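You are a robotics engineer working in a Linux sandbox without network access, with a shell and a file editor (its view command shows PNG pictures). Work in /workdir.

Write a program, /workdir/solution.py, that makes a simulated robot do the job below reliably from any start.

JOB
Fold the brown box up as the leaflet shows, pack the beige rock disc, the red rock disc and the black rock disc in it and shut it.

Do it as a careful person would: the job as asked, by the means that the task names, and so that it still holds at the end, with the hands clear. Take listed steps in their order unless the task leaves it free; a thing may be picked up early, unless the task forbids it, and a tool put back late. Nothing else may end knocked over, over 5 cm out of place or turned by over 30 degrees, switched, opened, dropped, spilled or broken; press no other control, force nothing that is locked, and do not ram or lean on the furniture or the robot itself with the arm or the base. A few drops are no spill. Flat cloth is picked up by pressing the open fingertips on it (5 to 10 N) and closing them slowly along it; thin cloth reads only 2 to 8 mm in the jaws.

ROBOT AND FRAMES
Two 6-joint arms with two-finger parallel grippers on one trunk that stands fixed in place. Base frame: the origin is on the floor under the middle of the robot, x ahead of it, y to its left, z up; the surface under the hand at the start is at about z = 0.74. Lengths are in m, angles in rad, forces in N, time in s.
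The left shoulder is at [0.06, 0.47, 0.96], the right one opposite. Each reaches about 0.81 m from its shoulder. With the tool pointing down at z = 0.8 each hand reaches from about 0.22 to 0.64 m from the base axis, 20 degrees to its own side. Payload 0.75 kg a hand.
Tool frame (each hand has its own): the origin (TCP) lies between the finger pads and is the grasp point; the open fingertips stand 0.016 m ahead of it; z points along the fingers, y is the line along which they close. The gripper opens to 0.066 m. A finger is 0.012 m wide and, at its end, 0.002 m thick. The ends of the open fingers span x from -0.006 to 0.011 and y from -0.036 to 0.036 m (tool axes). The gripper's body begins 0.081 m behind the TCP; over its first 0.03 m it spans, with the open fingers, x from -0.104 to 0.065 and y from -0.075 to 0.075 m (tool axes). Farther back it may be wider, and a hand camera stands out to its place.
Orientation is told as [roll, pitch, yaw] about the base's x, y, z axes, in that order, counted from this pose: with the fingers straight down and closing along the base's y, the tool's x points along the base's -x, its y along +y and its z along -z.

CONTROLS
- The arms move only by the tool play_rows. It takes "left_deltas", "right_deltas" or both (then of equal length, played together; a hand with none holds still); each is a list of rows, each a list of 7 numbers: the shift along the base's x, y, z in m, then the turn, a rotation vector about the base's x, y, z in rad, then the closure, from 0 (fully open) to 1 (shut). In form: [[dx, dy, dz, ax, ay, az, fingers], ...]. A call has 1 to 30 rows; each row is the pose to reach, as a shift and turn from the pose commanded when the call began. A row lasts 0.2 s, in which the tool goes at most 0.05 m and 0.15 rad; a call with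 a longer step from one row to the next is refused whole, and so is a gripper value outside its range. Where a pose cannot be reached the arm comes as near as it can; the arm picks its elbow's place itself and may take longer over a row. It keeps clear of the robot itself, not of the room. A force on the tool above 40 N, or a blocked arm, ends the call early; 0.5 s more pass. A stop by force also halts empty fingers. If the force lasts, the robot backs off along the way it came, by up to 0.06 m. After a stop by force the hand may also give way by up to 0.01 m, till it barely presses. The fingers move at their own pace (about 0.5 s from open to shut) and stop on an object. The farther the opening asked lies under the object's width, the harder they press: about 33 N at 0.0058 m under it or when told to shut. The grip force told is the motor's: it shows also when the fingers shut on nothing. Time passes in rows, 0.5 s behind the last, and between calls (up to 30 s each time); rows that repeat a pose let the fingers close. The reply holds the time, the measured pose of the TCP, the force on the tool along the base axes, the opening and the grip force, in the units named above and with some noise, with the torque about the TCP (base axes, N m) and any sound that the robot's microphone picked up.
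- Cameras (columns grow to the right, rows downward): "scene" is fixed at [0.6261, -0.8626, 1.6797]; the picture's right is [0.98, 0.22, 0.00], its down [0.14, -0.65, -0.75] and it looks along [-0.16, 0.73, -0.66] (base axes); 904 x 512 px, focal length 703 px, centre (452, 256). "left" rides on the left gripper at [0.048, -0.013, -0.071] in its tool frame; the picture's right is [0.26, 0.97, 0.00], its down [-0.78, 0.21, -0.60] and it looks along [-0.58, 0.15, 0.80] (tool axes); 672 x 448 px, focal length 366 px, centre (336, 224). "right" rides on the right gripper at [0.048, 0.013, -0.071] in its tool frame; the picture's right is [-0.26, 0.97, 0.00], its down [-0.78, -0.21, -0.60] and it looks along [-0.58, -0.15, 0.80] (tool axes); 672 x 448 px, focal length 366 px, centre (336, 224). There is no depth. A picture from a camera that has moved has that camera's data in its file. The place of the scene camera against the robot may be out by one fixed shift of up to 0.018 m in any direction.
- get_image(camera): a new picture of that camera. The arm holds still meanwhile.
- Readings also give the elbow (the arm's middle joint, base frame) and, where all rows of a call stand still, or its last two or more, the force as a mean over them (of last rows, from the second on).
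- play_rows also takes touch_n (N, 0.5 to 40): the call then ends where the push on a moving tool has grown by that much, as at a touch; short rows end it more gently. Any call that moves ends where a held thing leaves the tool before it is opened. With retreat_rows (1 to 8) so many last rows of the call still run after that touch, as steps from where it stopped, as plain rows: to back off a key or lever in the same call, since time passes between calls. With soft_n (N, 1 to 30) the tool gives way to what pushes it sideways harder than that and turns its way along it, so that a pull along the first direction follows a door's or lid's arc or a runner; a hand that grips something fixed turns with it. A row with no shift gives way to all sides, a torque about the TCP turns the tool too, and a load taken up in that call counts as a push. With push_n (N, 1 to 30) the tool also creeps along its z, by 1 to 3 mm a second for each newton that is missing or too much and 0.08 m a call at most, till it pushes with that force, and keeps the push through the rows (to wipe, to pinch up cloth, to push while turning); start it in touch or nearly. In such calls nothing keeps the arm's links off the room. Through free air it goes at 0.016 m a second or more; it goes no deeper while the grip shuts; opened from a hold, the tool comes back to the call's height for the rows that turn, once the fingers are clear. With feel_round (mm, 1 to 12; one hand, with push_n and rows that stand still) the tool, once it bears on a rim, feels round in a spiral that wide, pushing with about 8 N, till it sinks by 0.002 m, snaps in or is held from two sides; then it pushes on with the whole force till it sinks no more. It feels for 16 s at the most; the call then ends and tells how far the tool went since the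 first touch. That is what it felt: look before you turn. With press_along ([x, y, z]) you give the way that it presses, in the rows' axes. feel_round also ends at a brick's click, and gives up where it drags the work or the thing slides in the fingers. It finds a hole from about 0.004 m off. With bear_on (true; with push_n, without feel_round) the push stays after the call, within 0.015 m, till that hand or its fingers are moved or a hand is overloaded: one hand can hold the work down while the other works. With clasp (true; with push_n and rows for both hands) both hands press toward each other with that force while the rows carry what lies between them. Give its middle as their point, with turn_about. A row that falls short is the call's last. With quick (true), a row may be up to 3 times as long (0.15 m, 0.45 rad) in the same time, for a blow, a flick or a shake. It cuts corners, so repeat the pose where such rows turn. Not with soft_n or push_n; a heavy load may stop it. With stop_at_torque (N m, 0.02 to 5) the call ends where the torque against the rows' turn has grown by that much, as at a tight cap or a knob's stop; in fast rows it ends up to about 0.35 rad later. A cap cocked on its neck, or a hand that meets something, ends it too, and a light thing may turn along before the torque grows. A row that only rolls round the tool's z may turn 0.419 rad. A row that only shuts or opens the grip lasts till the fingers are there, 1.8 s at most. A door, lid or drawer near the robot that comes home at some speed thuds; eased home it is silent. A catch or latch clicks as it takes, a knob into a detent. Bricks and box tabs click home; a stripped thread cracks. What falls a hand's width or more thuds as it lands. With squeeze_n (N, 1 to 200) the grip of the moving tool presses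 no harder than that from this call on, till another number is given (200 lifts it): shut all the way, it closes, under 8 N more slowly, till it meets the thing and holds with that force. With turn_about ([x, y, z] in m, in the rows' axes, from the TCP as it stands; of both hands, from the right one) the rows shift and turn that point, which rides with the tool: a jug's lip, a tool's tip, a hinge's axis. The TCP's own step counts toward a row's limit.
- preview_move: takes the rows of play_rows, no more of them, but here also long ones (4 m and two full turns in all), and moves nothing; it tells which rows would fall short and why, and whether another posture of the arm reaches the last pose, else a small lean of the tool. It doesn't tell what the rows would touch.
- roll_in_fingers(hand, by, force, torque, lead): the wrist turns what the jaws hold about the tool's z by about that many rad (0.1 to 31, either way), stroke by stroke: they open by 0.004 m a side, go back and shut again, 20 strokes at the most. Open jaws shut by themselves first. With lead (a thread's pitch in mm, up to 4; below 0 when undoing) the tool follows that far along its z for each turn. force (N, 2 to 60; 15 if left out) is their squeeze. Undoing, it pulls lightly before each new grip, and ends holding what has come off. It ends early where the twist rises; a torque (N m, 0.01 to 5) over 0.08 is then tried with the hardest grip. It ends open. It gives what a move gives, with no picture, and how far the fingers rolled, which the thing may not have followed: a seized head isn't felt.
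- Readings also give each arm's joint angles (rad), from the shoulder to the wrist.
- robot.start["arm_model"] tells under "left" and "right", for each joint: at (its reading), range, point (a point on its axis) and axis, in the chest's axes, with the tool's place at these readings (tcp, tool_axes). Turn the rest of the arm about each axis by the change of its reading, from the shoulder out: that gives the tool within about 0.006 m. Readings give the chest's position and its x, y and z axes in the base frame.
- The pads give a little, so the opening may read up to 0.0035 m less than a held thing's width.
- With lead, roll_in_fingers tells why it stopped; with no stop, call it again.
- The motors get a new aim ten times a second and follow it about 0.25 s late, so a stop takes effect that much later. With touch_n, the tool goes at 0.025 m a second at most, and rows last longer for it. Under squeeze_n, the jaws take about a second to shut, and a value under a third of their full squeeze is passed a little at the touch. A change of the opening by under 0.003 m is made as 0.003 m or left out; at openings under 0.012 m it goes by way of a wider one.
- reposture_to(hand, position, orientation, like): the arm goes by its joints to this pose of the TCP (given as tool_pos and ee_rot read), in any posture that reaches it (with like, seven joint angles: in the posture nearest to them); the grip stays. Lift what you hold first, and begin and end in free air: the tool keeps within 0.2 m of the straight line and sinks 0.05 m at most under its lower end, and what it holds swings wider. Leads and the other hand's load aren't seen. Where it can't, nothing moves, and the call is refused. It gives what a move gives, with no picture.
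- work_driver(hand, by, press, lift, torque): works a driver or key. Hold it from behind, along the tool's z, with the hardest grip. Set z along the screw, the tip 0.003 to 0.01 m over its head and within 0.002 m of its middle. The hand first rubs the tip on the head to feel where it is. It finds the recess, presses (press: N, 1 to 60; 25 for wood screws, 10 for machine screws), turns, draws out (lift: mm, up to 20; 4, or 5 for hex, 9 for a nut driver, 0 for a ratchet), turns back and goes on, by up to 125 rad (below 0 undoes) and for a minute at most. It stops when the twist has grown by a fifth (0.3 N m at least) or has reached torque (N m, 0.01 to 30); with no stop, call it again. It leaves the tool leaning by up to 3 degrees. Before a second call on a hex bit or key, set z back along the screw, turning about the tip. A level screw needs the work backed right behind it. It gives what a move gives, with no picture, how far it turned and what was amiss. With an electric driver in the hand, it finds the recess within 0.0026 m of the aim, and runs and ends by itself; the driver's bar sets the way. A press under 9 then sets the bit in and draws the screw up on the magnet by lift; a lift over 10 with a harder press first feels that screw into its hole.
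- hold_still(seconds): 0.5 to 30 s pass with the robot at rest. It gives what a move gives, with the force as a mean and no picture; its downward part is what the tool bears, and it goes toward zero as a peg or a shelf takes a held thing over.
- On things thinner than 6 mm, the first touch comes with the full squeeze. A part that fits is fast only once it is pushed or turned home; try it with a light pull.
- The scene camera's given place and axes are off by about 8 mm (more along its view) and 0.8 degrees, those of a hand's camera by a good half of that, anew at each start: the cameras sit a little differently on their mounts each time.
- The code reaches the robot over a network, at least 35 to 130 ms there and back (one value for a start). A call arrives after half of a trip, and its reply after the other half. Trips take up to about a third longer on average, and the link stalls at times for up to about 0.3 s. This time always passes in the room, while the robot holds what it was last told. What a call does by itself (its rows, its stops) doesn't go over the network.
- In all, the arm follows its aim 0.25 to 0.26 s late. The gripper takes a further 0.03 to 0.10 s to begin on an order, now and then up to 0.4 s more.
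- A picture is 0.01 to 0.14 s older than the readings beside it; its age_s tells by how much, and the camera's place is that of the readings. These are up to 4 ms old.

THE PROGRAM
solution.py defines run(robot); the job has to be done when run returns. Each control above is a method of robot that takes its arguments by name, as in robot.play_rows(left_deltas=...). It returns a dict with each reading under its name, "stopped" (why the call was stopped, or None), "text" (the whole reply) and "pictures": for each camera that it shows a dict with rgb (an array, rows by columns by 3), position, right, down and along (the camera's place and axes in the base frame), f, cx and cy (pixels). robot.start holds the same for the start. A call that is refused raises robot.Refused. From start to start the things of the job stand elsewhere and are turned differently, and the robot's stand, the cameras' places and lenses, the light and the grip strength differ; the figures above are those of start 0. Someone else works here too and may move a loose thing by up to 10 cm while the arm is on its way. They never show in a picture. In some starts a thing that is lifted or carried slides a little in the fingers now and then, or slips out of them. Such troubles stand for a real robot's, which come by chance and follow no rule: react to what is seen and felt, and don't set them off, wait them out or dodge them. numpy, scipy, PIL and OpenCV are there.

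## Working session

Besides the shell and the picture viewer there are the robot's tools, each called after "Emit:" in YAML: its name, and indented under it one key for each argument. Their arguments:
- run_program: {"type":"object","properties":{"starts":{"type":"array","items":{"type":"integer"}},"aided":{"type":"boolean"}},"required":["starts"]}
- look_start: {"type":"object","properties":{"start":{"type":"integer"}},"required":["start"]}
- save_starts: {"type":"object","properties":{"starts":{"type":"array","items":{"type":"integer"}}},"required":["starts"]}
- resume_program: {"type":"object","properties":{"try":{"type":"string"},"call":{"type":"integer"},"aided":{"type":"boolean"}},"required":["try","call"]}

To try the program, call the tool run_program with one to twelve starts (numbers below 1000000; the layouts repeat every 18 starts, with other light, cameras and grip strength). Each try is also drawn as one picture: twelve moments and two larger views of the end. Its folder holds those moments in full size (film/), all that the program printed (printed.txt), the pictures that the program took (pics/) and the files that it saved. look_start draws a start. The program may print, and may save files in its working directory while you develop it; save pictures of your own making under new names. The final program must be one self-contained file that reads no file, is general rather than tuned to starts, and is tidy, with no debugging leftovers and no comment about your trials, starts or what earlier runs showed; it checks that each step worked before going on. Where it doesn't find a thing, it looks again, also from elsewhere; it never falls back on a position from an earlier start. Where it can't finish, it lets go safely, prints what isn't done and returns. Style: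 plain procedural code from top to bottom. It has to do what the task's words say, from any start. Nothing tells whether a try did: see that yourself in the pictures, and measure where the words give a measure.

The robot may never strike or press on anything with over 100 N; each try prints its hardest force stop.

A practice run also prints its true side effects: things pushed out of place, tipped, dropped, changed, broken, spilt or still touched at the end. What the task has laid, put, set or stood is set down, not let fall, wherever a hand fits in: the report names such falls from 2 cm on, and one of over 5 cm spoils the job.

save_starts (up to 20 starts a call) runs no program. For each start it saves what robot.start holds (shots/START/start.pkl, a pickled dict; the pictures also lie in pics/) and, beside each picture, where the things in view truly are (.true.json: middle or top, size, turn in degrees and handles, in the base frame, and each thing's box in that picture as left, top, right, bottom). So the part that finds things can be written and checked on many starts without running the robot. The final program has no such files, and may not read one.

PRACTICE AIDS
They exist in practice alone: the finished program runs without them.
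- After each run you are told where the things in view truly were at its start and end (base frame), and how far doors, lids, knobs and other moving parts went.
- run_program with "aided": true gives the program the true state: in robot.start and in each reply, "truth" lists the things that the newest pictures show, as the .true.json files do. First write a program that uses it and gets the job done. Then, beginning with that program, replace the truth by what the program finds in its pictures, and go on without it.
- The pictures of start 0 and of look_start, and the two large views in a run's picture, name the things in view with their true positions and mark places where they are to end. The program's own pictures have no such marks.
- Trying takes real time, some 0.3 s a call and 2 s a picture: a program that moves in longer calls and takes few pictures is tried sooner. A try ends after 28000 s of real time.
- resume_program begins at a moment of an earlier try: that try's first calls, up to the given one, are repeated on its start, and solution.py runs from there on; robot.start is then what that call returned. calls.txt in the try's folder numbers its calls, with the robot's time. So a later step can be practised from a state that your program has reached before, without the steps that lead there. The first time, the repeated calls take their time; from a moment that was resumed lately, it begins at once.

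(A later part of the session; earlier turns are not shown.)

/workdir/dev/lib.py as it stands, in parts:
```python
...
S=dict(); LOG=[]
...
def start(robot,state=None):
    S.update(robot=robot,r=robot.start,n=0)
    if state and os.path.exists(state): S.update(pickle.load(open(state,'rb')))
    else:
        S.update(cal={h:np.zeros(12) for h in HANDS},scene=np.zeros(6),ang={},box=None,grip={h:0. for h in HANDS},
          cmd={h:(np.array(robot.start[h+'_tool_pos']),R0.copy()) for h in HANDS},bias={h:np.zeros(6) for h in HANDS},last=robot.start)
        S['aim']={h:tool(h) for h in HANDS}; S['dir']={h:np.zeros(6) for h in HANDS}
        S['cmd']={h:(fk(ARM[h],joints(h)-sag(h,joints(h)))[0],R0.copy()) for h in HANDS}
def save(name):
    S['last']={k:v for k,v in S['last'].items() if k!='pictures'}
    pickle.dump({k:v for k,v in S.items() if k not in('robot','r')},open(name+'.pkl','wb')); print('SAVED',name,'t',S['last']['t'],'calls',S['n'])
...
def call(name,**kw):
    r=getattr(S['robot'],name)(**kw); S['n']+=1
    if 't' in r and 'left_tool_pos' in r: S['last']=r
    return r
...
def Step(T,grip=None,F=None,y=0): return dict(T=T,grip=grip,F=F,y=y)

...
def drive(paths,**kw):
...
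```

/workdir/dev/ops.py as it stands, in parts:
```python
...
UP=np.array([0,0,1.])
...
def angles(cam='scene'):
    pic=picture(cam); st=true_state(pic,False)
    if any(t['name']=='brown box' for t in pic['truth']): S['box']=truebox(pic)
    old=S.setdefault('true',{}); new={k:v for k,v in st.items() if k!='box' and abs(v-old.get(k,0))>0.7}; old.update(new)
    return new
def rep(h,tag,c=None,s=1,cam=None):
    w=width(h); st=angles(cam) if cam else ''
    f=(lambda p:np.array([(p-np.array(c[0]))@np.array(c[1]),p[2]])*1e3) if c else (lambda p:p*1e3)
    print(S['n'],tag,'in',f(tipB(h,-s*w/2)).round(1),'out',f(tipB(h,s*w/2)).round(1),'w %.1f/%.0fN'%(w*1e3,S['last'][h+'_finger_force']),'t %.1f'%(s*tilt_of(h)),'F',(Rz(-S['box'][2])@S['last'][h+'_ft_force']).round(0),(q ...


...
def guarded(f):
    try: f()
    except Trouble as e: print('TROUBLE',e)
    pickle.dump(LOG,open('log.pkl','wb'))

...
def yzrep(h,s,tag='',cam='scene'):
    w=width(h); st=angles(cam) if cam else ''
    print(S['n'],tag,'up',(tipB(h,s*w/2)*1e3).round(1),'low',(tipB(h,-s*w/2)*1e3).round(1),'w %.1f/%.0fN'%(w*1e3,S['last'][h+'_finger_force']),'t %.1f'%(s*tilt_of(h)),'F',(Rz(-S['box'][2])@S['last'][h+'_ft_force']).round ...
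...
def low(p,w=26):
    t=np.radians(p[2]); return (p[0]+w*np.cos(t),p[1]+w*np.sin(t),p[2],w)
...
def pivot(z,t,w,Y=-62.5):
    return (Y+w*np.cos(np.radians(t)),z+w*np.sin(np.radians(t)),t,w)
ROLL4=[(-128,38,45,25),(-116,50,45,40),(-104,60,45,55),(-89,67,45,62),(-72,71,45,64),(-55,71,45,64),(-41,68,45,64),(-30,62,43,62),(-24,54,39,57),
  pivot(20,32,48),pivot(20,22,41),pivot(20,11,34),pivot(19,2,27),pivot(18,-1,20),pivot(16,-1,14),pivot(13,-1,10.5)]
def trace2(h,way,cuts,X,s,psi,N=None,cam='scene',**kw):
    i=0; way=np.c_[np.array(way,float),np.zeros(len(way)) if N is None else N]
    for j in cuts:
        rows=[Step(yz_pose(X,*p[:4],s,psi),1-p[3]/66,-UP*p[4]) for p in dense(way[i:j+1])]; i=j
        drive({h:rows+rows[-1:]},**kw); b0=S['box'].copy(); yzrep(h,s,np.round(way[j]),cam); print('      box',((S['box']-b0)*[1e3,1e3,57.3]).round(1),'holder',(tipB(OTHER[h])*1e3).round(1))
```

Emit:
resume_program:
  try: "060_start17"
  call: 231
  aided: true

```text
start 17: the program ran to its end; ended at 495 s after 26 calls; force stops 0; side effects: disc box is still touched; disc box inner is still touched; picture: runs/061_start17/film.png
truly, at the start (base frame, m): brown box middle [0.323, 0.096, 0.741], turned -53.0 degrees; rock disc middle [0.495, -0.156, 0.753], turned -60.0 degrees; brown box inside top [0.325, 0.097, 0.743], turned -53.0 degrees; rock disc middle [0.552, -0.099, 0.753], turned -45.0 degrees; rock disc middle [0.608, -0.043, 0.753], turned -30.0 degrees; brown box back wall middle [0.39, 0.147, 0.741], turned to -0.0 degrees (shut 90.0, open 0.0); brown box front wall middle [0.257, 0.046, 0.741], turned to -0.0 degrees (shut 90.0, open 0.0); brown box right side middle [0.395, 0.002, 0.741], turned to 0.0 degrees (shut 90.0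, open 0.0); brown box wall top middle [0.237, 0.031, 0.741], turned to -0.0 degrees (shut 90.0, open 0.0); brown box right front ear middle [0.327, -0.049, 0.741], turned to -0.0 degrees (shut 90.0, open 0.0); brown box right back ear middle [0.461, 0.053, 0.741], turned to 0.0 degrees (shut 90.0, open 0.0); brown box left side middle [0.252, 0.19, 0.741], turned to 0.0 degrees (shut 90.0, open 0.0); brown box inner wall middle [0.218, 0.016, 0.741], turned to 0.0 degrees (shut 90.0, open 0.0); brown box lid middle [0.452, 0.194, 0.741], turned to -0.0 degrees (shut 90.0, open 0.0); brown box left back ear middle [0.318, 0.24, 0.741], turned to 0.0 degrees (shut 90.0, open 0.0); brown box left front ear middle [0.184, 0.138, 0.741], turned to -0.0 degrees (shut 90.0, open 0.0)
truly, at the end (base frame, m): brown box middle [0.338, 0.077, 0.741], turned -35.0 degrees; rock disc middle [0.495, -0.156, 0.753], turned -60.0 degrees; brown box inside top [0.339, 0.078, 0.743], turned -35.0 degrees; rock disc middle [0.552, -0.099, 0.753], turned -45.0 degrees; rock disc middle [0.608, -0.043, 0.753], turned -30.0 degrees; brown box inner wall middle [0.312, 0.04, 0.766], turned to 58.3 degrees (shut 90.0, open 0.0); brown box front wall middle [0.302, 0.026, 0.763], turned to 88.2 degrees (shut 90.0, open 0.0); brown box wall top middle [0.303, 0.028, 0.784], turned to 92.9 degrees (shut 90.0, open 0.0); brown box back wall middle [0.386, 0.145, 0.741], turned to 0.0 degrees (shut 90.0, open 0.0); brown box left back ear middle [0.315, 0.169, 0.763], turned to 81.6 degrees (shut 90.0, open 0.0); brown box right side middle [0.416, 0.021, 0.763], turned to 91.1 degrees (shut 90.0, open 0.0); brown box left side middle [0.26, 0.133, 0.763], turned to 90.9 degrees (shut 90.0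, open 0.0); brown box right back ear middle [0.43, 0.082, 0.762], turned to 90.6 degrees (shut 90.0, open 0.0); brown box lid middle [0.432, 0.208, 0.742], turned to 0.3 degrees (shut 90.0, open 0.0); brown box left lid wing middle [0.345, 0.273, 0.742], turned to 0.2 degrees (shut 90.0, open 0.0); brown box right lid wing middle [0.521, 0.148, 0.742], turned to 0.0 degrees (shut 90.0, open 0.0)
truly, parts that move: brown box back wall turns from 90 (shut) to 0 (open) degrees: -0 at the start, -0.1 to 1.1 on the way, 0 at the end; brown box front wall turns from 90 (shut) to 0 (open) degrees: -0 at the start, -0.9 to 91.6 on the way, 88.2 at the end; brown box right side turns from 90 (shut) to 0 (open) degrees: 0 at the start, 0 to 91.1 on the way, 91.1 at the end; brown box wall top turns from 90 (shut) to 0 (open) degrees: -0 at the start, -0 to 98.8 on the way, 92.9 at the end; brown box right front ear turns from 90 (shut) to 0 (open) degrees: -0 at the start, -0 to 91 on the way, 91 at the end; brown box right back ear turns from 90 (shut) to 0 (open) degrees: 0 at the start, 0 to 90.7 on the way, 90.6 at the end; brown box left side turns from 90 (shut) to 0 (open) degrees: 0 at the start, 0 to 92 on the way, 90.9 at the end; brown box inner wall turns from 90 (shut) to 0 (open) degrees: 0 at the start, 0 to 58.7 on the way, 58.3 at the end
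48.   46.   20.    0.] up [  29.2 -114.7   48.7] low [  29.2 -128.8   34.1] w 20.3/0N t 46.1 F [ 1. -1. -4.] {'wall top': 1.3, 'front wall': 50.4, 'left side': 90.6, 'left front ear': 87.5}
      box [ 0.2  0.  -0.1] holder [-16.9  24.6   4.3]
237 [-55.  71.  45.  64.   0.] up [ 27.7 -56.3  70.8] low [  28.  -101.    26.4] w 63.1/0N t 44.8 F [ 0. -9.  4.] {'wall top': 9.7, 'inner wall': 7.0, 'front wall': 90.7}
      box [ 0.  -0.2 -0.1] holder [-17.   24.8   4.3]
239 [-30.  62.  43.  62.   0.] up [ 27.3 -29.1  64.7] low [ 27.8 -75.2  21.5] w 63.2/0N t 43.2 F [ 0. -9.  5.] {'wall top': 50.5, 'inner wall': 10.9, 'front wall': 91.6, 'right side': 83.6}
      box [0.  0.2 0.1] holder [-16.7  25.2   4. ]
241 [-24.  54.  39.  57.   3.] up [ 27.3 -24.6  55.1] low [ 27.8 -68.8  18.8] w 57.2/0N t 39.3 F [ 1. -9.  7.] {'wall top': 64.8, 'inner wall': 13.8, 'left back ear': 82.3}
      box [0. 0. 0.] holder [-16.6  25.    4.1]
243 [-22.  45.  32.  48.   8.] up [ 27.3 -24.4  39.4] low [ 28.  -65.7  14.2] w 48.4/0N t 31.4 F [-1. -7.  6.] {'wall top': 93.2, 'front wall': 90.8, 'inner wall': 11.4, 'right side': 90.6}
      box [0. 0. 0.] holder [-16.6  25.    4.1]
245 [-24.  35.  22.  41.  10.] up [ 27.2 -26.4  30.2] low [ 27.6 -64.   15.4] w 40.4/2N t 21.6 F [-0. -2.  6.] {'wall top': 98.6, 'inner wall': 22.6}
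      box [ 0.  -0.2 -0.1] holder [-15.9  25.7   4.5]
247 [-29.  26.  11.  34.  12.] up [ 27.1 -33.1  20. ] low [ 27.9 -66.9  13.8] w 34.3/1N t 10.4 F [ 0. -3.  7.] {'inner wall': 45.2}
      box [ 0.2 -0.2 -0.3] holder [-16.7  25.5   4.5]
249 [-36.  20.   2.  27.  14.] up [ 28.1 -36.   13.3] low [ 28.  -63.4  12.3] w 27.4/3N t 2.1 F [-2.  0.  8.] {'inner wall': 56.3}
      box [ 0.  -0.2  0.2] holder [-16.8  25.7   4.5]
251 [-43.  18.  -1.  20.  16.] up [ 28.  -37.6  13.3] low [ 28.2 -60.8  13.2] w 23.2/18N t 0.3 F [-1.  1. 10.] {'front wall': 89.4, 'wall top': 97.6}
      box [ 0.  -0.2  0.1] holder [-17.1  24.9   4.6]
253 [-49.  16.  -1.  14.  18.] up [ 27.9 -39.9  12.9] low [ 28.1 -61.7  12.6] w 21.8/19N t 0.6 F [-3.  7.  4.] {'front wall': 88.5, 'wall top': 94.7}
      box [-0.2 -0.2  0.1] holder [-17.   25.2   4.6]
255 [-52.  13.  -1.  10.  20.] up [ 28.3 -39.7  12.8] low [ 28.6 -61.1  12.5] w 21.5/18N t 0.8 F [-2. 14. 14.] {'wall top': 93.3}
      box [-0.2 -0.4 -0.4] holder [-17.6  25.6   3.7]
SAVED rolled t 493.0 calls 255
257 open up [ 29.2 -35.   15.5] low [ 29.5 -68.8  15.6] w 33.8/1N t -0.3 F [ 1.  5. -4.] {'inner wall': 58.4, 'left back ear': 81.6}
```

```bash
cd /workdir && cat > solution.py <<'E'
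import sys; sys.path.insert(0,'/workdir/dev')
from ops import *
X=0.03; PSI=27
def job():
    h='right'; angles()
    W=[(-52,13,-1,10.5),(-37,13,0,25),(-42,18,4,20),(-47,22,7,15),(-53,25,7,9.5),(-53,24,0,9.5),(-53,20,0,9.5),(-53,17,0,9.5)]
    trace2(h,W,(1,2,3,4,5,6,7),X,1,PSI,[20,0,0,0,0,0,8,16],squeeze_n=20); save('rolled')
    drive({'right':[Step(S['aim'][h],0.5)]*4},squeeze_n=200); yzrep('right',1,'open','right')
def run(robot):
    start(robot,'/workdir/runs/061_start17/rolled.pkl'); guarded(job)
E
```

```text
(no output)
```

Emit:
resume_program:
  try: "061_start17"
  call: 255
  aided: true

```text
start 17: the program ran to its end; ended at 506 s after 18 calls; force stops 0; side effects: disc box is still touched; disc box front is still touched; disc box inner is still touched; disc box left back ear is still touched; picture: runs/062_start17/film.png
truly, at the start (base frame, m): brown box middle [0.323, 0.096, 0.741], turned -53.0 degrees; rock disc middle [0.495, -0.156, 0.753], turned -60.0 degrees; brown box inside top [0.325, 0.097, 0.743], turned -53.0 degrees; rock disc middle [0.552, -0.099, 0.753], turned -45.0 degrees; rock disc middle [0.608, -0.043, 0.753], turned -30.0 degrees; brown box back wall middle [0.39, 0.147, 0.741], turned to -0.0 degrees (shut 90.0, open 0.0); brown box front wall middle [0.257, 0.046, 0.741], turned to -0.0 degrees (shut 90.0, open 0.0); brown box right side middle [0.395, 0.002, 0.741], turned to 0.0 degrees (shut 90.0, open 0.0); brown box wall top middle [0.237, 0.031, 0.741], turned to -0.0 degrees (shut 90.0, open 0.0); brown box right front ear middle [0.327, -0.049, 0.741], turned to -0.0 degrees (shut 90.0, open 0.0); brown box right back ear middle [0.461, 0.053, 0.741], turned to 0.0 degrees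 (shut 90.0, open 0.0); brown box left side middle [0.252, 0.19, 0.741], turned to 0.0 degrees (shut 90.0, open 0.0); brown box inner wall middle [0.218, 0.016, 0.741], turned to 0.0 degrees (shut 90.0, open 0.0); brown box lid middle [0.452, 0.194, 0.741], turned to -0.0 degrees (shut 90.0, open 0.0); brown box left back ear middle [0.318, 0.24, 0.741], turned to 0.0 degrees (shut 90.0, open 0.0); brown box left front ear middle [0.184, 0.138, 0.741], turned to -0.0 degrees (shut 90.0, open 0.0)
truly, at the end (base frame, m): brown box middle [0.327, 0.065, 0.743], turned -39.0 degrees; rock disc middle [0.495, -0.156, 0.753], turned -60.0 degrees; brown box inside top [0.328, 0.066, 0.745], turned -39.0 degrees; rock disc middle [0.552, -0.099, 0.753], turned -45.0 degrees; rock disc middle [0.608, -0.043, 0.753], turned -30.0 degrees; brown box back wall middle [0.38, 0.129, 0.741], turned to 1.7 degrees (shut 90.0, open 0.0); brown box inner wall middle [0.3, 0.031, 0.77], turned to 54.5 degrees (shut 90.0, open 0.0); brown box front wall middle [0.288, 0.017, 0.767], turned to 87.9 degrees (shut 90.0, open 0.0); brown box wall top middle [0.29, 0.019, 0.788], turned to 91.9 degrees (shut 90.0, open 0.0); brown box left back ear middle [0.313, 0.165, 0.762], turned to 64.7 degrees (shut 90.0, open 0.0); brown box right side middle [0.402, 0.004, 0.765], turned to 91.0 degrees (shut 90.0, open 0.0); brown box right back ear middle [0.42, 0.065, 0.763], turned to 90.4 degrees (shut 90.0, open 0.0); brown box left side middle [0.253, 0.126, 0.765], turned to 91.1 degrees (shut 90.0, open 0.0); brown box lid middle [0.429, 0.19, 0.742], turned to 0.2 degrees (shut 90.0, open 0.0); brown box left lid wing middle [0.347, 0.26, 0.742], turned to 0.2 degrees (shut 90.0,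 open 0.0); brown box right lid wing middle [0.514, 0.124, 0.742], turned to 0.0 degrees (shut 90.0, open 0.0)
truly, parts that move: brown box back wall turns from 90 (shut) to 0 (open) degrees: -0 at the start, -0 to 1.8 on the way, 1.7 at the end; brown box front wall turns from 90 (shut) to 0 (open) degrees: -0 at the start, -0 to 91.6 on the way, 87.9 at the end; brown box right side turns from 90 (shut) to 0 (open) degrees: 0 at the start, 0 to 91.1 on the way, 91 at the end; brown box wall top turns from 90 (shut) to 0 (open) degrees: -0 at the start, -0 to 98.8 on the way, 91.9 at the end; brown box right front ear turns from 90 (shut) to 0 (open) degrees: -0 at the start, -0 to 103.6 on the way, 89.5 at the end; brown box right back ear turns from 90 (shut) to 0 (open) degrees: 0 at the start, 0 to 90.6 on the way, 90.4 at the end; brown box left side turns from 90 (shut) to 0 (open) degrees: 0 at the start, 0 to 91.1 on the way, 91.1 at the end; brown box inner wall turns from 90 (shut) to 0 (open) degrees: 0 at the start, 0 to 66.1 on the way, 54.5 at the end
258 [-37.  13.   0.  25.   0.] up [ 28.1 -35.1  20.3] low [ 28.2 -60.9  20. ] w 25.8/6N t 0.6 F [ 1. -0.  1.] {'inner wall': 55.0, 'wall top': 91.8, 'front wall': 90.6}
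      box [0.4 0.4 0.2] holder [-16.8  25.    4.1]
  >> stopped in row 3 (right hand): the held thing left the tool; the commanded pose is now the measured one []
261 [-42.  18.   4.  20.   0.] up [ 27.6 -43.   21.6] low [ 27.6 -61.1  20.3] w 18.2/26N t 4.1 F [2. 3. 2.] {'wall top': 96.8, 'inner wall': 61.0, 'front wall': 88.5}
      box [0.6 0.2 0.2] holder [-17.   24.9   5.2]
263 [-47.  22.   7.  15.   0.] up [ 28.2 -43.8  22.7] low [ 28.2 -61.7  20.5] w 18.1/15N t 6.9 F [ 1. 10. -2.] {'wall top': 96.0, 'inner wall': 62.2}
      box [0.  0.2 0.2] holder [-17.   25.    5.1]
265 [-53.  25.   7.  10.   0.] up [ 27.9 -43.8  22.8] low [ 27.8 -61.4  20.7] w 17.8/19N t 6.8 F [ 0.  9. -4.] {'wall top': 95.2, 'inner wall': 63.3}
      box [-1.8 -2.2 -0.3] holder [-16.9  25.9   5.2]
267 [-53.  24.   0.  10.   0.] up [ 27.9 -42.8  26.2] low [ 28.2 -60.6  25.9] w 17.8/19N t 1.1 F [ 0. -7.  2.] {'back wall': 1.8}
      box [-0.8 -1.6 -0.4] holder [-17.2  26.9   5.7]
269 [-53.  20.   0.  10.   8.] up [ 27.9 -44.   22.5] low [ 28.2 -61.8  22.1] w 17.8/19N t 1.3 F [ 1.  6. 15.] {'back wall': 0.3, 'left back ear': 79.9}
      box [-0.2  0.  -0.1] holder [-17.3  27.4   5.5]
271 [-53.  17.   0.  10.  16.] up [ 28.2 -43.5  23.1] low [ 28.4 -61.3  22.5] w 17.8/18N t 1.8 F [ 1.  3. 27.] {}
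      box [0. 0. 0.] holder [-17.3  27.5   5.4]
SAVED rolled t 504.8 calls 271
273 open up [ 31.8 -28.6  10. ] low [ 33.9 -62.2  10.4] w 33.7/3N t -0.6 F [ 1.  1. -5.] {'back wall': 1.7, 'inner wall': 54.5, 'wall top': 91.9, 'left back ear': 64.7}
```

```bash
cd /workdir && cat > solution.py <<'E'
import sys; sys.path.insert(0,'/workdir/dev')
from ops import *
X=0.022; PSI=27
def via(y,z,zA=11,Y=-62.8): return (y,z,np.degrees(np.arctan2(z-zA,y-Y)),np.hypot(z-zA,y-Y))
def job():
    h='right'; angles()
    W=[low((-150,25,45)),low((-172,38,45)),low((-190,30,45)),(-170,20,45,0),(-140,18,47,0),(-127,30,47,0),(-116,48,46,20)]+ROLL4[2:8]+[(-24,53,44,59),via(-21,44),via(-22,30),via(-28,20),via(-37,14)]
    trace2(h,W,(14,17),X,1,PSI,squeeze_n=12); call('hold_still',seconds=10); save('stroke')
    W=[via(-37,14),via(-28,20),via(-22,30),via(-21,41),via(-13,40),via(-9,38),pivot(11,26,56),pivot(11,18,50),pivot(11,10,42),pivot(11,5,32),pivot(11,4,20),pivot(11,2,10.5)]
    trace2(h,W,(3,5,6,7,8,9,10,11),X,1,PSI,squeeze_n=15); save('rolled')
    trace2(h,[pivot(11,2,10.5),pivot(10,0,9.5),pivot(8,0,9.5),pivot(6,0,9.5)],(1,2,3),X,1,PSI,[0,4,10,16],squeeze_n=15)
    drive({'right':[Step(S['aim'][h],0.5)]*4},squeeze_n=200); yzrep('right',1,'open','right')
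def run(robot):
    start(robot,'/workdir/runs/060_start17/lifted.pkl'); guarded(job)
E
```

```text
(no output)
```

Emit:
resume_program:
  try: "060_start17"
  call: 231
  aided: true

```text
start 17: the program ran to its end; ended at 515 s after 32 calls; force stops 0; side effects: disc box is still touched; disc box front is still touched; disc box inner is still touched; disc box left back ear is still touched; picture: runs/063_start17/film.png
truly, at the start (base frame, m): brown box middle [0.323, 0.096, 0.741], turned -53.0 degrees; rock disc middle [0.495, -0.156, 0.753], turned -60.0 degrees; brown box inside top [0.325, 0.097, 0.743], turned -53.0 degrees; rock disc middle [0.552, -0.099, 0.753], turned -45.0 degrees; rock disc middle [0.608, -0.043, 0.753], turned -30.0 degrees; brown box back wall middle [0.39, 0.147, 0.741], turned to -0.0 degrees (shut 90.0, open 0.0); brown box front wall middle [0.257, 0.046, 0.741], turned to -0.0 degrees (shut 90.0, open 0.0); brown box right side middle [0.395, 0.002, 0.741], turned to 0.0 degrees (shut 90.0, open 0.0); brown box wall top middle [0.237, 0.031, 0.741], turned to -0.0 degrees (shut 90.0, open 0.0); brown box right front ear middle [0.327, -0.049, 0.741], turned to -0.0 degrees (shut 90.0, open 0.0); brown box right back ear middle [0.461, 0.053, 0.741], turned to 0.0 degrees (shut 90.0, open 0.0); brown box left side middle [0.252, 0.19, 0.741], turned to 0.0 degrees (shut 90.0, open 0.0); brown box inner wall middle [0.218, 0.016, 0.741], turned to 0.0 degrees (shut 90.0, open 0.0); brown box lid middle [0.452, 0.194, 0.741], turned to -0.0 degrees (shut 90.0, open 0.0); brown box left back ear middle [0.318, 0.24, 0.741], turned to 0.0 degrees (shut 90.0, open 0.0); brown box left front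 ear middle [0.184, 0.138, 0.741], turned to -0.0 degrees (shut 90.0, open 0.0)
truly, at the end (base frame, m): brown box middle [0.339, 0.078, 0.741], turned -35.0 degrees; rock disc middle [0.495, -0.156, 0.753], turned -60.0 degrees; brown box inside top [0.34, 0.079, 0.743], turned -35.0 degrees; rock disc middle [0.552, -0.099, 0.753], turned -45.0 degrees; rock disc middle [0.608, -0.043, 0.753], turned -30.0 degrees; brown box front wall middle [0.297, 0.019, 0.76], turned to 59.1 degrees (shut 90.0, open 0.0); brown box inner wall middle [0.305, 0.03, 0.788], turned to 45.1 degrees (shut 90.0, open 0.0); brown box wall top middle [0.292, 0.011, 0.781], turned to 66.1 degrees (shut 90.0, open 0.0); brown box back wall middle [0.387, 0.146, 0.741], turned to 0.0 degrees (shut 90.0, open 0.0); brown box left back ear middle [0.316, 0.17, 0.763], turned to 81.7 degrees (shut 90.0, open 0.0); brown box left side middle [0.26, 0.134, 0.763], turned to 90.6 degrees (shut 90.0, open 0.0); brown box right side middle [0.418, 0.022, 0.763], turned to 90.4 degrees (shut 90.0, open 0.0); brown box right back ear middle [0.431, 0.084, 0.763], turned to 90.6 degrees (shut 90.0, open 0.0); brown box lid middle [0.432, 0.21, 0.742], turned to 0.3 degrees (shut 90.0, open 0.0); brown box left lid wing middle [0.346, 0.274, 0.742], turned to 0.2 degrees (shut 90.0, open 0.0); brown box right lid wing middle [0.522, 0.15, 0.742], turned to 0.0 degrees (shut 90.0, open 0.0)
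truly, parts that move: brown box back wall turns from 90 (shut) to 0 (open) degrees: -0 at the start, -0 to -0 on the way, 0 at the end; brown box front wall turns from 90 (shut) to 0 (open) degrees: -0 at the start, -0 to 91.3 on the way, 59.1 at the end; brown box right side turns from 90 (shut) to 0 (open) degrees: 0 at the start, 0 to 90.4 on the way, 90.4 at the end; brown box wall top turns from 90 (shut) to 0 (open) degrees: -0 at the start, -0 to 98.1 on the way, 66.1 at the end; brown box right front ear turns from 90 (shut) to 0 (open) degrees: -0 at the start, -0 to 101.6 on the way, 89.6 at the end; brown box right back ear turns from 90 (shut) to 0 (open) degrees: 0 at the start, 0 to 90.6 on the way, 90.6 at the end; brown box left side turns from 90 (shut) to 0 (open) degrees: 0 at the start, 0 to 90.9 on the way, 90.6 at the end; brown box inner wall turns from 90 (shut) to 0 (open) degrees: 0 at the start, 0 to 45.4 on the way, 45.1 at the end
box [ 0.4  0.  -0.1] holder [-17.1  25.4   4.2]
SAVED stroke t 493.3 calls 239
241 [-21.  41.  36.  51.   0.] up [ 19.8 -21.5  42.6] low [ 19.4 -62.4  13.5] w 50.2/3N t 35.4 F [ 1. -1.  1.] {'wall top': 71.6, 'inner wall': 29.6, 'right front ear': 89.6}
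      box [0.2 0.  0.1] holder [-16.7  25.    4.5]
243 [-9. 38. 27. 60.  0.] up [ 20.  -11.7  37.4] low [ 20.  -65.2  11. ] w 59.6/2N t 26.2 F [  0. -12.   3.] {'inner wall': 24.6, 'front wall': 67.5, 'wall top': 57.7}
      box [0. 0. 0.] holder [-17.1  25.    3.7]
245 [-12.  36.  26.  56.   0.] up [ 20.2 -14.6  34.3] low [ 20.1 -65.5  10.2] w 56.3/2N t 25.4 F [  1. -11.   3.] {}
      box [0. 0. 0.] holder [-16.8  26.    3.6]
247 [-15.  26.  18.  50.   0.] up [ 18.7 -17.4  25.2] low [ 18.9 -64.5  10.3] w 49.4/2N t 17.6 F [  1. -11.   3.] {'front wall': 72.1}
      box [0.2 0.  0.1] holder [-17.   25.9   3.6]
249 [-21.  18.  10.  42.   0.] up [ 19.4 -21.5  18. ] low [ 19.8 -64.   10.5] w 43.2/4N t 9.9 F [ -0. -12.   3.] {'front wall': 77.0, 'wall top': 59.3}
      box [0. 0. 0.] holder [-17.   25.9   3.6]
251 [-31.  14.   5.  32.   0.] up [ 19.  -26.6  14.1] low [ 19.9 -66.2  10.1] w 39.8/15N t 5.6 F [ -1. -10.  -0.] {'front wall': 74.1, 'inner wall': 30.8, 'wall top': 61.1}
      box [0. 0. 0.] holder [-17.   25.9   3.6]
253 [-43.  12.   4.  20.   0.] up [ 18.5 -32.4  11.5] low [ 19.4 -71.8   8.4] w 39.6/14N t 4.6 F [-0. 10. -7.] {'front wall': 67.6, 'inner wall': 36.4, 'wall top': 63.8}
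      box [0. 0. 0.] holder [-16.9  25.8   3.7]
255 [-52.  11.   2.  10.   0.] up [ 18.9 -36.1  10.8] low [ 20.2 -75.    8.6] w 39.0/13N t 3.2 F [-0. -2. -1.] {'front wall': 64.0, 'inner wall': 37.6, 'wall top': 64.7}
      box [-0.2 -0.4 -0.4] holder [-16.6  25.1   4.1]
SAVED rolled t 508.9 calls 255
257 [-53.  10.   0.  10.   4.] up [ 18.8 -39.3   9.1] low [ 20.2 -78.    8.7] w 38.8/16N t 0.6 F [ 0. -8.  2.] {'front wall': 60.9, 'inner wall': 38.8, 'wall top': 69.3}
      box [ 0.2  0.  -0.1] holder [-16.8  25.    4.1]
259 [-53.   8.   0.  10.  10.] up [ 18.2 -43.7   5.3] low [ 19.6 -82.5   5.5] w 38.8/16N t -0.2 F [ 1. -8. 14.] {'front wall': 54.5, 'wall top': 76.7}
      box [0. 0. 0.] holder [-16.5  25.9   4.1]
261 [-53.   6.   0.  10.  16.] up [ 18.7 -43.9   4.6] low [ 20.  -82.7   4.7] w 38.8/16N t -0.2 F [ 1. -5. 23.] {}
      box [0. 0. 0.] holder [-16.5  25.9   4.1]
263 open up [ 18.2 -41.7   6.9] low [ 19.5 -79.9   6.6] w 38.2/25N t 0.3 F [ 0.  3. -7.] {'front wall': 59.0, 'inner wall': 45.1, 'wall top': 66.1}
```

```bash
cd /workdir && cat > solution.py <<'E'
import sys; sys.path.insert(0,'/workdir/dev')
from ops import *
X=0.022; PSI=27
def via(y,z,zA=11,Y=-62.8): return (y,z,np.degrees(np.arctan2(z-zA,y-Y)),np.hypot(z-zA,y-Y))
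def job():
    h='right'; angles()
    W=[via(-37,14),pivot(7,2,29),pivot(7,1,20),pivot(8,1,14),pivot(9,1,8)]
    trace2(h,W,(1,2,3,4),X,1,PSI,squeeze_n=200); drive({h:[Step(S['aim'][h],1)]*4}); yzrep(h,1,'shut'); save('rolled')
    trace2(h,[pivot(9,1,8),pivot(7,0,9.5),pivot(5,0,9.5)],(1,2),X,1,PSI,[0,5,12],squeeze_n=200)
    drive({'right':[Step(S['aim'][h],0.5)]*4},squeeze_n=200); yzrep('right',1,'open','right')
def run(robot):
    start(robot,'/workdir/runs/063_start17/stroke.pkl'); guarded(job)
E
```

```text
(no output)
```

Emit:
resume_program:
  try: "063_start17"
  call: 239
  aided: true

```text
start 17: the program ran to its end; ended at 506 s after 17 calls; force stops 0; side effects: disc box is still touched; disc box inner is still touched; disc box left back ear is still touched; picture: runs/064_start17/film.png
truly, at the start (base frame, m): brown box middle [0.323, 0.096, 0.741], turned -53.0 degrees; rock disc middle [0.495, -0.156, 0.753], turned -60.0 degrees; brown box inside top [0.325, 0.097, 0.743], turned -53.0 degrees; rock disc middle [0.552, -0.099, 0.753], turned -45.0 degrees; rock disc middle [0.608, -0.043, 0.753], turned -30.0 degrees; brown box back wall middle [0.39, 0.147, 0.741], turned to -0.0 degrees (shut 90.0, open 0.0); brown box front wall middle [0.257, 0.046, 0.741], turned to -0.0 degrees (shut 90.0, open 0.0); brown box right side middle [0.395, 0.002, 0.741], turned to 0.0 degrees (shut 90.0, open 0.0); brown box wall top middle [0.237, 0.031, 0.741], turned to -0.0 degrees (shut 90.0, open 0.0); brown box right front ear middle [0.327, -0.049, 0.741], turned to -0.0 degrees (shut 90.0, open 0.0); brown box right back ear middle [0.461, 0.053, 0.741], turned to 0.0 degrees (shut 90.0, open 0.0); brown box left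 side middle [0.252, 0.19, 0.741], turned to 0.0 degrees (shut 90.0, open 0.0); brown box inner wall middle [0.218, 0.016, 0.741], turned to 0.0 degrees (shut 90.0, open 0.0); brown box lid middle [0.452, 0.194, 0.741], turned to -0.0 degrees (shut 90.0, open 0.0); brown box left back ear middle [0.318, 0.24, 0.741], turned to 0.0 degrees (shut 90.0, open 0.0); brown box left front ear middle [0.184, 0.138, 0.741], turned to -0.0 degrees (shut 90.0, open 0.0)
truly, at the end (base frame, m): brown box middle [0.339, 0.078, 0.741], turned -35.0 degrees; rock disc middle [0.495, -0.156, 0.753], turned -60.0 degrees; brown box inside top [0.34, 0.079, 0.743], turned -35.0 degrees; rock disc middle [0.552, -0.099, 0.753], turned -45.0 degrees; rock disc middle [0.608, -0.043, 0.753], turned -30.0 degrees; brown box front wall middle [0.303, 0.027, 0.763], turned to 88.1 degrees (shut 90.0, open 0.0); brown box inner wall middle [0.312, 0.039, 0.766], turned to 69.1 degrees (shut 90.0, open 0.0); brown box wall top middle [0.305, 0.029, 0.785], turned to 87.7 degrees (shut 90.0, open 0.0); brown box back wall middle [0.387, 0.146, 0.741], turned to 0.0 degrees (shut 90.0, open 0.0); brown box left back ear middle [0.315, 0.17, 0.763], turned to 81.8 degrees (shut 90.0, open 0.0); brown box right side middle [0.418, 0.023, 0.763], turned to 90.4 degrees (shut 90.0, open 0.0); brown box left side middle [0.26, 0.133, 0.763], turned to 90.6 degrees (shut 90.0, open 0.0); brown box right back ear middle [0.431, 0.084, 0.763], turned to 90.6 degrees (shut 90.0, open 0.0); brown box lid middle [0.432, 0.21, 0.742], turned to 0.3 degrees (shut 90.0, open 0.0); brown box left lid wing middle [0.345, 0.274, 0.742], turned to 0.2 degrees (shut 90.0, open 0.0); brown box right lid wing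 middle [0.521, 0.15, 0.742], turned to 0.0 degrees (shut 90.0, open 0.0)
truly, parts that move: brown box back wall turns from 90 (shut) to 0 (open) degrees: -0 at the start, -0 to -0 on the way, 0 at the end; brown box front wall turns from 90 (shut) to 0 (open) degrees: -0 at the start, -0 to 91.3 on the way, 88.1 at the end; brown box right side turns from 90 (shut) to 0 (open) degrees: 0 at the start, 0 to 90.4 on the way, 90.4 at the end; brown box wall top turns from 90 (shut) to 0 (open) degrees: -0 at the start, -0 to 98.1 on the way, 87.7 at the end; brown box right front ear turns from 90 (shut) to 0 (open) degrees: -0 at the start, -0 to 101.6 on the way, 89.5 at the end; brown box right back ear turns from 90 (shut) to 0 (open) degrees: 0 at the start, 0 to 90.6 on the way, 90.6 at the end; brown box left side turns from 90 (shut) to 0 (open) degrees: 0 at the start, 0 to 90.9 on the way, 90.6 at the end; brown box inner wall turns from 90 (shut) to 0 (open) degrees: 0 at the start, 0 to 76.1 on the way, 69.1 at the end
242 [-34.   8.   2.  29.   0.] up [ 18.8 -31.9  17.4] low [ 18.8 -61.4  16.3] w 29.5/5N t 2.3 F [ 2. -8. 10.] {}
      box [0. 0. 0.] holder [-16.7  25.    4.5]
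244 [-43.   7.   1.  20.   0.] up [ 18.2 -38.8  17. ] low [ 18.3 -60.8  16.4] w 22.0/11N t 1.5 F [1. 5. 6.] {'inner wall': 57.0}
      box [0. 0. 0.] holder [-16.7  25.    4.5]
246 [-49.   8.   1.  14.   0.] up [ 18.6 -41.2  16.9] low [ 18.7 -61.2  16.2] w 20.0/26N t 1.8 F [0. 7. 2.] {'inner wall': 62.8, 'front wall': 88.5, 'wall top': 95.6}
      box [0. 0. 0.] holder [-16.8  26.    3.6]
248 [-55.   9.   1.   8.   0.] up [ 18.8 -43.1  17.3] low [ 18.9 -61.   16.5] w 17.9/29N t 2.7 F [ 1.  8. -3.] {'inner wall': 73.6, 'wall top': 88.4}
      box [0. 0. 0.] holder [-17.1  25.1   3.6]
250 shut up [ 18.7 -43.8  16.8] low [ 18.9 -61.6  16. ] w 17.8/29N t 2.6 F [-1.  8. -2.] {'inner wall': 74.7, 'wall top': 87.6}
SAVED rolled t 501.8 calls 250
252 [-53.   7.   0.  10.   5.] up [ 18.1 -43.9  17.1] low [ 18.3 -61.7  16.7] w 17.8/28N t 1.5 F [ 0. -9. 15.] {'inner wall': 75.4}
      box [0.2 0.  0.1] holder [-17.   25.9   3.6]
254 [-53.   5.   0.  10.  12.] up [ 19.2 -43.8  17.1] low [ 19.4 -61.4  16.7] w 17.6/28N t 1.5 F [ 0. -2. 24.] {'wall top': 86.7}
      box [0. 0. 0.] holder [-17.   25.9   3.6]
256 open up [ 20.4 -35.9   8.6] low [ 20.3 -69.    8.2] w 33.1/2N t 0.7 F [-0.  3. -5.] {'inner wall': 69.1, 'wall top': 87.7}
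```

```bash
cd /workdir && cat > solution.py <<'E'
import sys; sys.path.insert(0,'/workdir/dev')
from ops import *
X=0.022; PSI=27
def via(y,z,zA=11,Y=-62.8): return (y,z,np.degrees(np.arctan2(z-zA,y-Y)),np.hypot(z-zA,y-Y))
def job():
    h='right'; angles()
    W=[via(-37,14),pivot(12,2,38,-67),pivot(4,0,38,-67),pivot(4,0,29),pivot(4,0,20),pivot(4,0,14),pivot(4,0,8)]
    trace2(h,W,(2,3,4,5,6),X,1,PSI,[0,3,10,6,4,4,4],squeeze_n=200); drive({h:[Step(S['aim'][h],1)]*4}); yzrep(h,1,'shut'); save('rolled')
    drive({'right':[Step(S['aim'][h],0.5)]*4},squeeze_n=200); yzrep('right',1,'open','right')
def run(robot):
    start(robot,'/workdir/runs/063_start17/stroke.pkl'); guarded(job)
E
```

```text
(no output)
```

Emit:
resume_program:
  try: "063_start17"
  call: 239
  aided: true

```text
start 17: the program ran to its end; ended at 505 s after 14 calls; force stops 1, the hardest at 40 N; side effects: disc box is still touched; picture: runs/065_start17/film.png
truly, at the start (base frame, m): brown box middle [0.323, 0.096, 0.741], turned -53.0 degrees; rock disc middle [0.495, -0.156, 0.753], turned -60.0 degrees; brown box inside top [0.325, 0.097, 0.743], turned -53.0 degrees; rock disc middle [0.552, -0.099, 0.753], turned -45.0 degrees; rock disc middle [0.608, -0.043, 0.753], turned -30.0 degrees; brown box back wall middle [0.39, 0.147, 0.741], turned to -0.0 degrees (shut 90.0, open 0.0); brown box front wall middle [0.257, 0.046, 0.741], turned to -0.0 degrees (shut 90.0, open 0.0); brown box right side middle [0.395, 0.002, 0.741], turned to 0.0 degrees (shut 90.0, open 0.0); brown box wall top middle [0.237, 0.031, 0.741], turned to -0.0 degrees (shut 90.0, open 0.0); brown box right front ear middle [0.327, -0.049, 0.741], turned to -0.0 degrees (shut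 90.0, open 0.0); brown box right back ear middle [0.461, 0.053, 0.741], turned to 0.0 degrees (shut 90.0, open 0.0); brown box left side middle [0.252, 0.19, 0.741], turned to 0.0 degrees (shut 90.0, open 0.0); brown box inner wall middle [0.218, 0.016, 0.741], turned to 0.0 degrees (shut 90.0, open 0.0); brown box lid middle [0.452, 0.194, 0.741], turned to -0.0 degrees (shut 90.0, open 0.0); brown box left back ear middle [0.318, 0.24, 0.741], turned to 0.0 degrees (shut 90.0, open 0.0); brown box left front ear middle [0.184, 0.138, 0.741], turned to -0.0 degrees (shut 90.0, open 0.0)
truly, at the end (base frame, m): brown box middle [0.339, 0.078, 0.741], turned -35.0 degrees; rock disc middle [0.495, -0.156, 0.753], turned -60.0 degrees; brown box inside top [0.34, 0.079, 0.743], turned -35.0 degrees; rock disc middle [0.552, -0.099, 0.753], turned -45.0 degrees; rock disc middle [0.608, -0.043, 0.753], turned -30.0 degrees; brown box front wall middle [0.303, 0.027, 0.763], turned to 89.6 degrees (shut 90.0, open 0.0); brown box inner wall middle [0.307, 0.033, 0.766], turned to 107.9 degrees (shut 90.0, open 0.0); brown box wall top middle [0.305, 0.03, 0.786], turned to 70.0 degrees (shut 90.0, open 0.0); brown box back wall middle [0.387, 0.146, 0.742], turned to 0.2 degrees (shut 90.0, open 0.0); brown box left back ear middle [0.315, 0.17, 0.763], turned to 81.8 degrees (shut 90.0, open 0.0); brown box left side middle [0.26, 0.133, 0.763], turned to 90.6 degrees (shut 90.0, open 0.0); brown box right side middle [0.418, 0.022, 0.763], turned to 90.4 degrees (shut 90.0, open 0.0); brown box right back ear middle [0.431, 0.084, 0.763], turned to 90.6 degrees (shut 90.0, open 0.0); brown box lid middle [0.432, 0.21, 0.742], turned to 0.2 degrees (shut 90.0, open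 0.0); brown box left lid wing middle [0.345, 0.274, 0.742], turned to 0.2 degrees (shut 90.0, open 0.0); brown box right lid wing middle [0.521, 0.15, 0.742], turned to 0.0 degrees (shut 90.0, open 0.0)
truly, parts that move: brown box back wall turns from 90 (shut) to 0 (open) degrees: -0 at the start, -0 to 0.5 on the way, 0.2 at the end; brown box front wall turns from 90 (shut) to 0 (open) degrees: -0 at the start, -0 to 90.2 on the way, 89.6 at the end; brown box right side turns from 90 (shut) to 0 (open) degrees: 0 at the start, 0 to 90.4 on the way, 90.4 at the end; brown box wall top turns from 90 (shut) to 0 (open) degrees: -0 at the start, -0 to 98.1 on the way, 70 at the end; brown box right front ear turns from 90 (shut) to 0 (open) degrees: -0 at the start, -0 to -0 on the way, -0 at the end; brown box right back ear turns from 90 (shut) to 0 (open) degrees: 0 at the start, 0 to 90.6 on the way, 90.6 at the end; brown box left side turns from 90 (shut) to 0 (open) degrees: 0 at the start, 0 to 90.6 on the way, 90.6 at the end; brown box inner wall turns from 90 (shut) to 0 (open) degrees: 0 at the start, 0 to 109 on the way, 107.9 at the end
242 [-29.   4.   0.  38.  10.] up [ 20.2 -28.    5.3] low [ 20.6 -65.9   5.1] w 37.9/0N t 0.3 F [  1. -10.  14.] {'inner wall': 47.4, 'front wall': 89.4}
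      box [0. 0. 0.] holder [-16.7  25.    4.5]
244 [-34.   4.   0.  29.   6.] up [ 20.6 -29.5   5.2] low [ 20.7 -61.1   4.9] w 31.6/13N t 0.6 F [ 1. 13. -1.] {'inner wall': 48.9, 'front wall': 88.1, 'wall top': 97.0}
      box [ 0.  -0.2 -0.1] holder [-16.8  25.1   4.6]
246 [-42.   4.   0.  20.   4.] up [ 20.3 -37.5   5. ] low [ 20.7 -60.8   4.6] w 23.3/18N t 0.9 F [ 1. 10.  0.] {'inner wall': 65.5, 'wall top': 93.7}
      box [ 0.  -0.2 -0.2] holder [-17.4  25.2   3.7]
248 [-48.   4.   0.  14.   4.] up [ 19.9 -44.7   5.3] low [ 20.1 -61.3   5.1] w 16.6/13N t 0.9 F [ 0.  4. -3.] {'inner wall': 92.3, 'wall top': 76.5}
      box [0. 0. 0.] holder [-17.4  25.2   3.7]
250 [-54.   4.   0.   8.   4.] up [ 20.7 -52.6   5.4] low [ 20.7 -61.1   5.3] w 8.5/16N t 0.5 F [ 0. 11.  0.] {'front wall': 89.9, 'inner wall': 109.0, 'wall top': 71.1}
      box [0. 0. 0.] holder [-17.4  25.2   3.7]
252 shut up [ 19.6 -52.1   6.4] low [ 19.6 -60.6   6.4] w 8.5/17N t 0.3 F [ 2.  6. -9.] {}
SAVED rolled t 503.9 calls 252
  >> stopped in row 1 (left hand): the force on the tool passed its limit at 40 N (the readings are from after the stop); the commanded pose is now the measured one []
TROUBLE stopped
```

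```bash
cd /workdir && cat > solution.py <<'E'
import sys; sys.path.insert(0,'/workdir/dev')
from ops import *
X=0.022; PSI=27
def job():
    h='right'; angles(); drive({'left':[Step(S['aim']['left'],None,-UP*12)]*2}); rep('left','hold')
    W=[pivot(4,0,8),pivot(5,0,15,-64.5),pivot(18,0,15,-64.5),pivot(14,0,8,-62),pivot(11,0,8,-62),pivot(9,0,8,-62),pivot(7,0,8,-62)]
    trace2(h,W,(1,2,3,4,5,6),X,1,PSI,[4,0,-3,0,8,16,22],squeeze_n=12); save('rolled')
    drive({'right':[Step(S['aim'][h],0.5)]*4},squeeze_n=200); yzrep('right',1,'open','right')
def run(robot):
    start(robot,'/workdir/runs/065_start17/rolled.pkl'); guarded(job)
E
```

```text
(no output)
```

Emit:
resume_program:
  try: "065_start17"
  call: 252
  aided: true

```text
start 17: the program ran to its end; ended at 515 s after 16 calls; force stops 0; side effects: disc box is still touched; picture: runs/066_start17/film.png
truly, at the start (base frame, m): brown box middle [0.323, 0.096, 0.741], turned -53.0 degrees; rock disc middle [0.495, -0.156, 0.753], turned -60.0 degrees; brown box inside top [0.325, 0.097, 0.743], turned -53.0 degrees; rock disc middle [0.552, -0.099, 0.753], turned -45.0 degrees; rock disc middle [0.608, -0.043, 0.753], turned -30.0 degrees; brown box back wall middle [0.39, 0.147, 0.741], turned to -0.0 degrees (shut 90.0, open 0.0); brown box front wall middle [0.257, 0.046, 0.741], turned to -0.0 degrees (shut 90.0, open 0.0); brown box right side middle [0.395, 0.002, 0.741], turned to 0.0 degrees (shut 90.0, open 0.0); brown box wall top middle [0.237, 0.031, 0.741], turned to -0.0 degrees (shut 90.0, open 0.0); brown box right front ear middle [0.327, -0.049, 0.741], turned to -0.0 degrees (shut 90.0, open 0.0); brown box right back ear middle [0.461, 0.053, 0.741],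 turned to 0.0 degrees (shut 90.0, open 0.0); brown box left side middle [0.252, 0.19, 0.741], turned to 0.0 degrees (shut 90.0, open 0.0); brown box inner wall middle [0.218, 0.016, 0.741], turned to 0.0 degrees (shut 90.0, open 0.0); brown box lid middle [0.452, 0.194, 0.741], turned to -0.0 degrees (shut 90.0, open 0.0); brown box left back ear middle [0.318, 0.24, 0.741], turned to 0.0 degrees (shut 90.0, open 0.0); brown box left front ear middle [0.184, 0.138, 0.741], turned to -0.0 degrees (shut 90.0, open 0.0)
truly, at the end (base frame, m): brown box middle [0.342, 0.081, 0.741], turned -35.0 degrees; rock disc middle [0.495, -0.156, 0.753], turned -60.0 degrees; brown box inside top [0.343, 0.083, 0.743], turned -35.0 degrees; rock disc middle [0.552, -0.099, 0.753], turned -45.0 degrees; rock disc middle [0.608, -0.043, 0.753], turned -30.0 degrees; brown box front wall middle [0.307, 0.03, 0.763], turned to 89.4 degrees (shut 90.0, open 0.0); brown box inner wall middle [0.311, 0.036, 0.764], turned to 96.9 degrees (shut 90.0, open 0.0); brown box wall top middle [0.309, 0.033, 0.785], turned to 82.0 degrees (shut 90.0, open 0.0); brown box back wall middle [0.389, 0.15, 0.742], turned to 0.0 degrees (shut 90.0, open 0.0); brown box left back ear middle [0.318, 0.173, 0.763], turned to 81.4 degrees (shut 90.0, open 0.0); brown box left side middle [0.263, 0.136, 0.763], turned to 90.6 degrees (shut 90.0, open 0.0); brown box right side middle [0.421, 0.026, 0.763], turned to 90.4 degrees (shut 90.0, open 0.0); brown box right back ear middle [0.434, 0.088, 0.763], turned to 90.5 degrees (shut 90.0, open 0.0); brown box lid middle [0.434, 0.214, 0.742], turned to -0.1 degrees (shut 90.0, open 0.0); brown box left lid wing middle [0.347, 0.277, 0.742], turned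 to 0.2 degrees (shut 90.0, open 0.0); brown box right lid wing middle [0.524, 0.155, 0.742], turned to 0.0 degrees (shut 90.0, open 0.0)
truly, parts that move: brown box back wall turns from 90 (shut) to 0 (open) degrees: -0 at the start, -0 to 0.5 on the way, 0 at the end; brown box front wall turns from 90 (shut) to 0 (open) degrees: -0 at the start, -0 to 90.2 on the way, 89.4 at the end; brown box right side turns from 90 (shut) to 0 (open) degrees: 0 at the start, 0 to 90.4 on the way, 90.4 at the end; brown box wall top turns from 90 (shut) to 0 (open) degrees: -0 at the start, -0 to 98.1 on the way, 82 at the end; brown box right front ear turns from 90 (shut) to 0 (open) degrees: -0 at the start, -0 to -0 on the way, -0 at the end; brown box right back ear turns from 90 (shut) to 0 (open) degrees: 0 at the start, 0 to 90.6 on the way, 90.5 at the end; brown box left side turns from 90 (shut) to 0 (open) degrees: 0 at the start, 0 to 90.6 on the way, 90.6 at the end; brown box inner wall turns from 90 (shut) to 0 (open) degrees: 0 at the start, 0 to 109 on the way, 96.9 at the end
254 hold in [ 2.7 29.   5. ] out [-36.1  21.9   5. ] w 39.4/0N t -0.1 F [-6.  1. 10.] [ -2.   6.   1.   8.  -2. -11.] 
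256 [-50.   5.   0.  15.   0.] up [ 18.6 -46.9  10. ] low [ 18.7 -62.    9.8] w 15.1/0N t 0.6 F [ 0. -6.  1.] {'inner wall': 101.9, 'wall top': 77.0}
      box [0. 0. 0.] holder [-17.2  25.5   4.9]
258 [-50.  18.   0.  15.  -3.] up [ 18.3 -46.   21.9] low [ 18.3 -61.4  21.8] w 15.4/1N t 0.6 F [ 1. 10. -6.] {'inner wall': 101.0, 'wall top': 77.8}
      box [0.4 0.  0. ] holder [-16.8  25.4   5.2]
  >> None ['heard: click, click']
260 [-54.  14.   0.   8.   0.] up [ 18.8 -52.5  19.6] low [ 18.7 -61.9  19.6] w 9.4/5N t 0.5 F [1. 3. 8.] {'inner wall': 99.5, 'wall top': 80.5}
      box [0.8 1.4 0.4] holder [-16.3  25.    5.1]
262 [-54.  11.   0.   8.   8.] up [ 18.7 -52.7   9.5] low [ 18.7 -62.1   9.5] w 9.4/4N t 0.0 F [-1. -4.  8.] {'inner wall': 98.8, 'wall top': 81.7}
      box [ 0.  -0.6 -0.3] holder [-16.7  25.2   5.2]
264 [-54.   9.   0.   8.  16.] up [ 19.5 -52.2   5.2] low [ 19.5 -61.6   5.2] w 9.4/5N t -0.1 F [-1.  0. 16.] {'left back ear': 81.4}
      box [-0.4 -1.  -0.2] holder [-17.5  26.2   4.3]
266 [-54.   7.   0.   8.  22.] up [ 19.4 -52.2   4.4] low [ 19.5 -61.4   4.4] w 9.2/5N t 0.2 F [ 1.  5. 26.] {}
      box [0. 0. 0.] holder [-17.5  26.2   4.3]
SAVED rolled t 513.2 calls 266
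268 open up [ 18.8 -44.9   8.8] low [ 18.6 -78.1   8.8] w 33.2/0N t 0.1 F [-0.  0. -4.] {'inner wall': 96.9}
```

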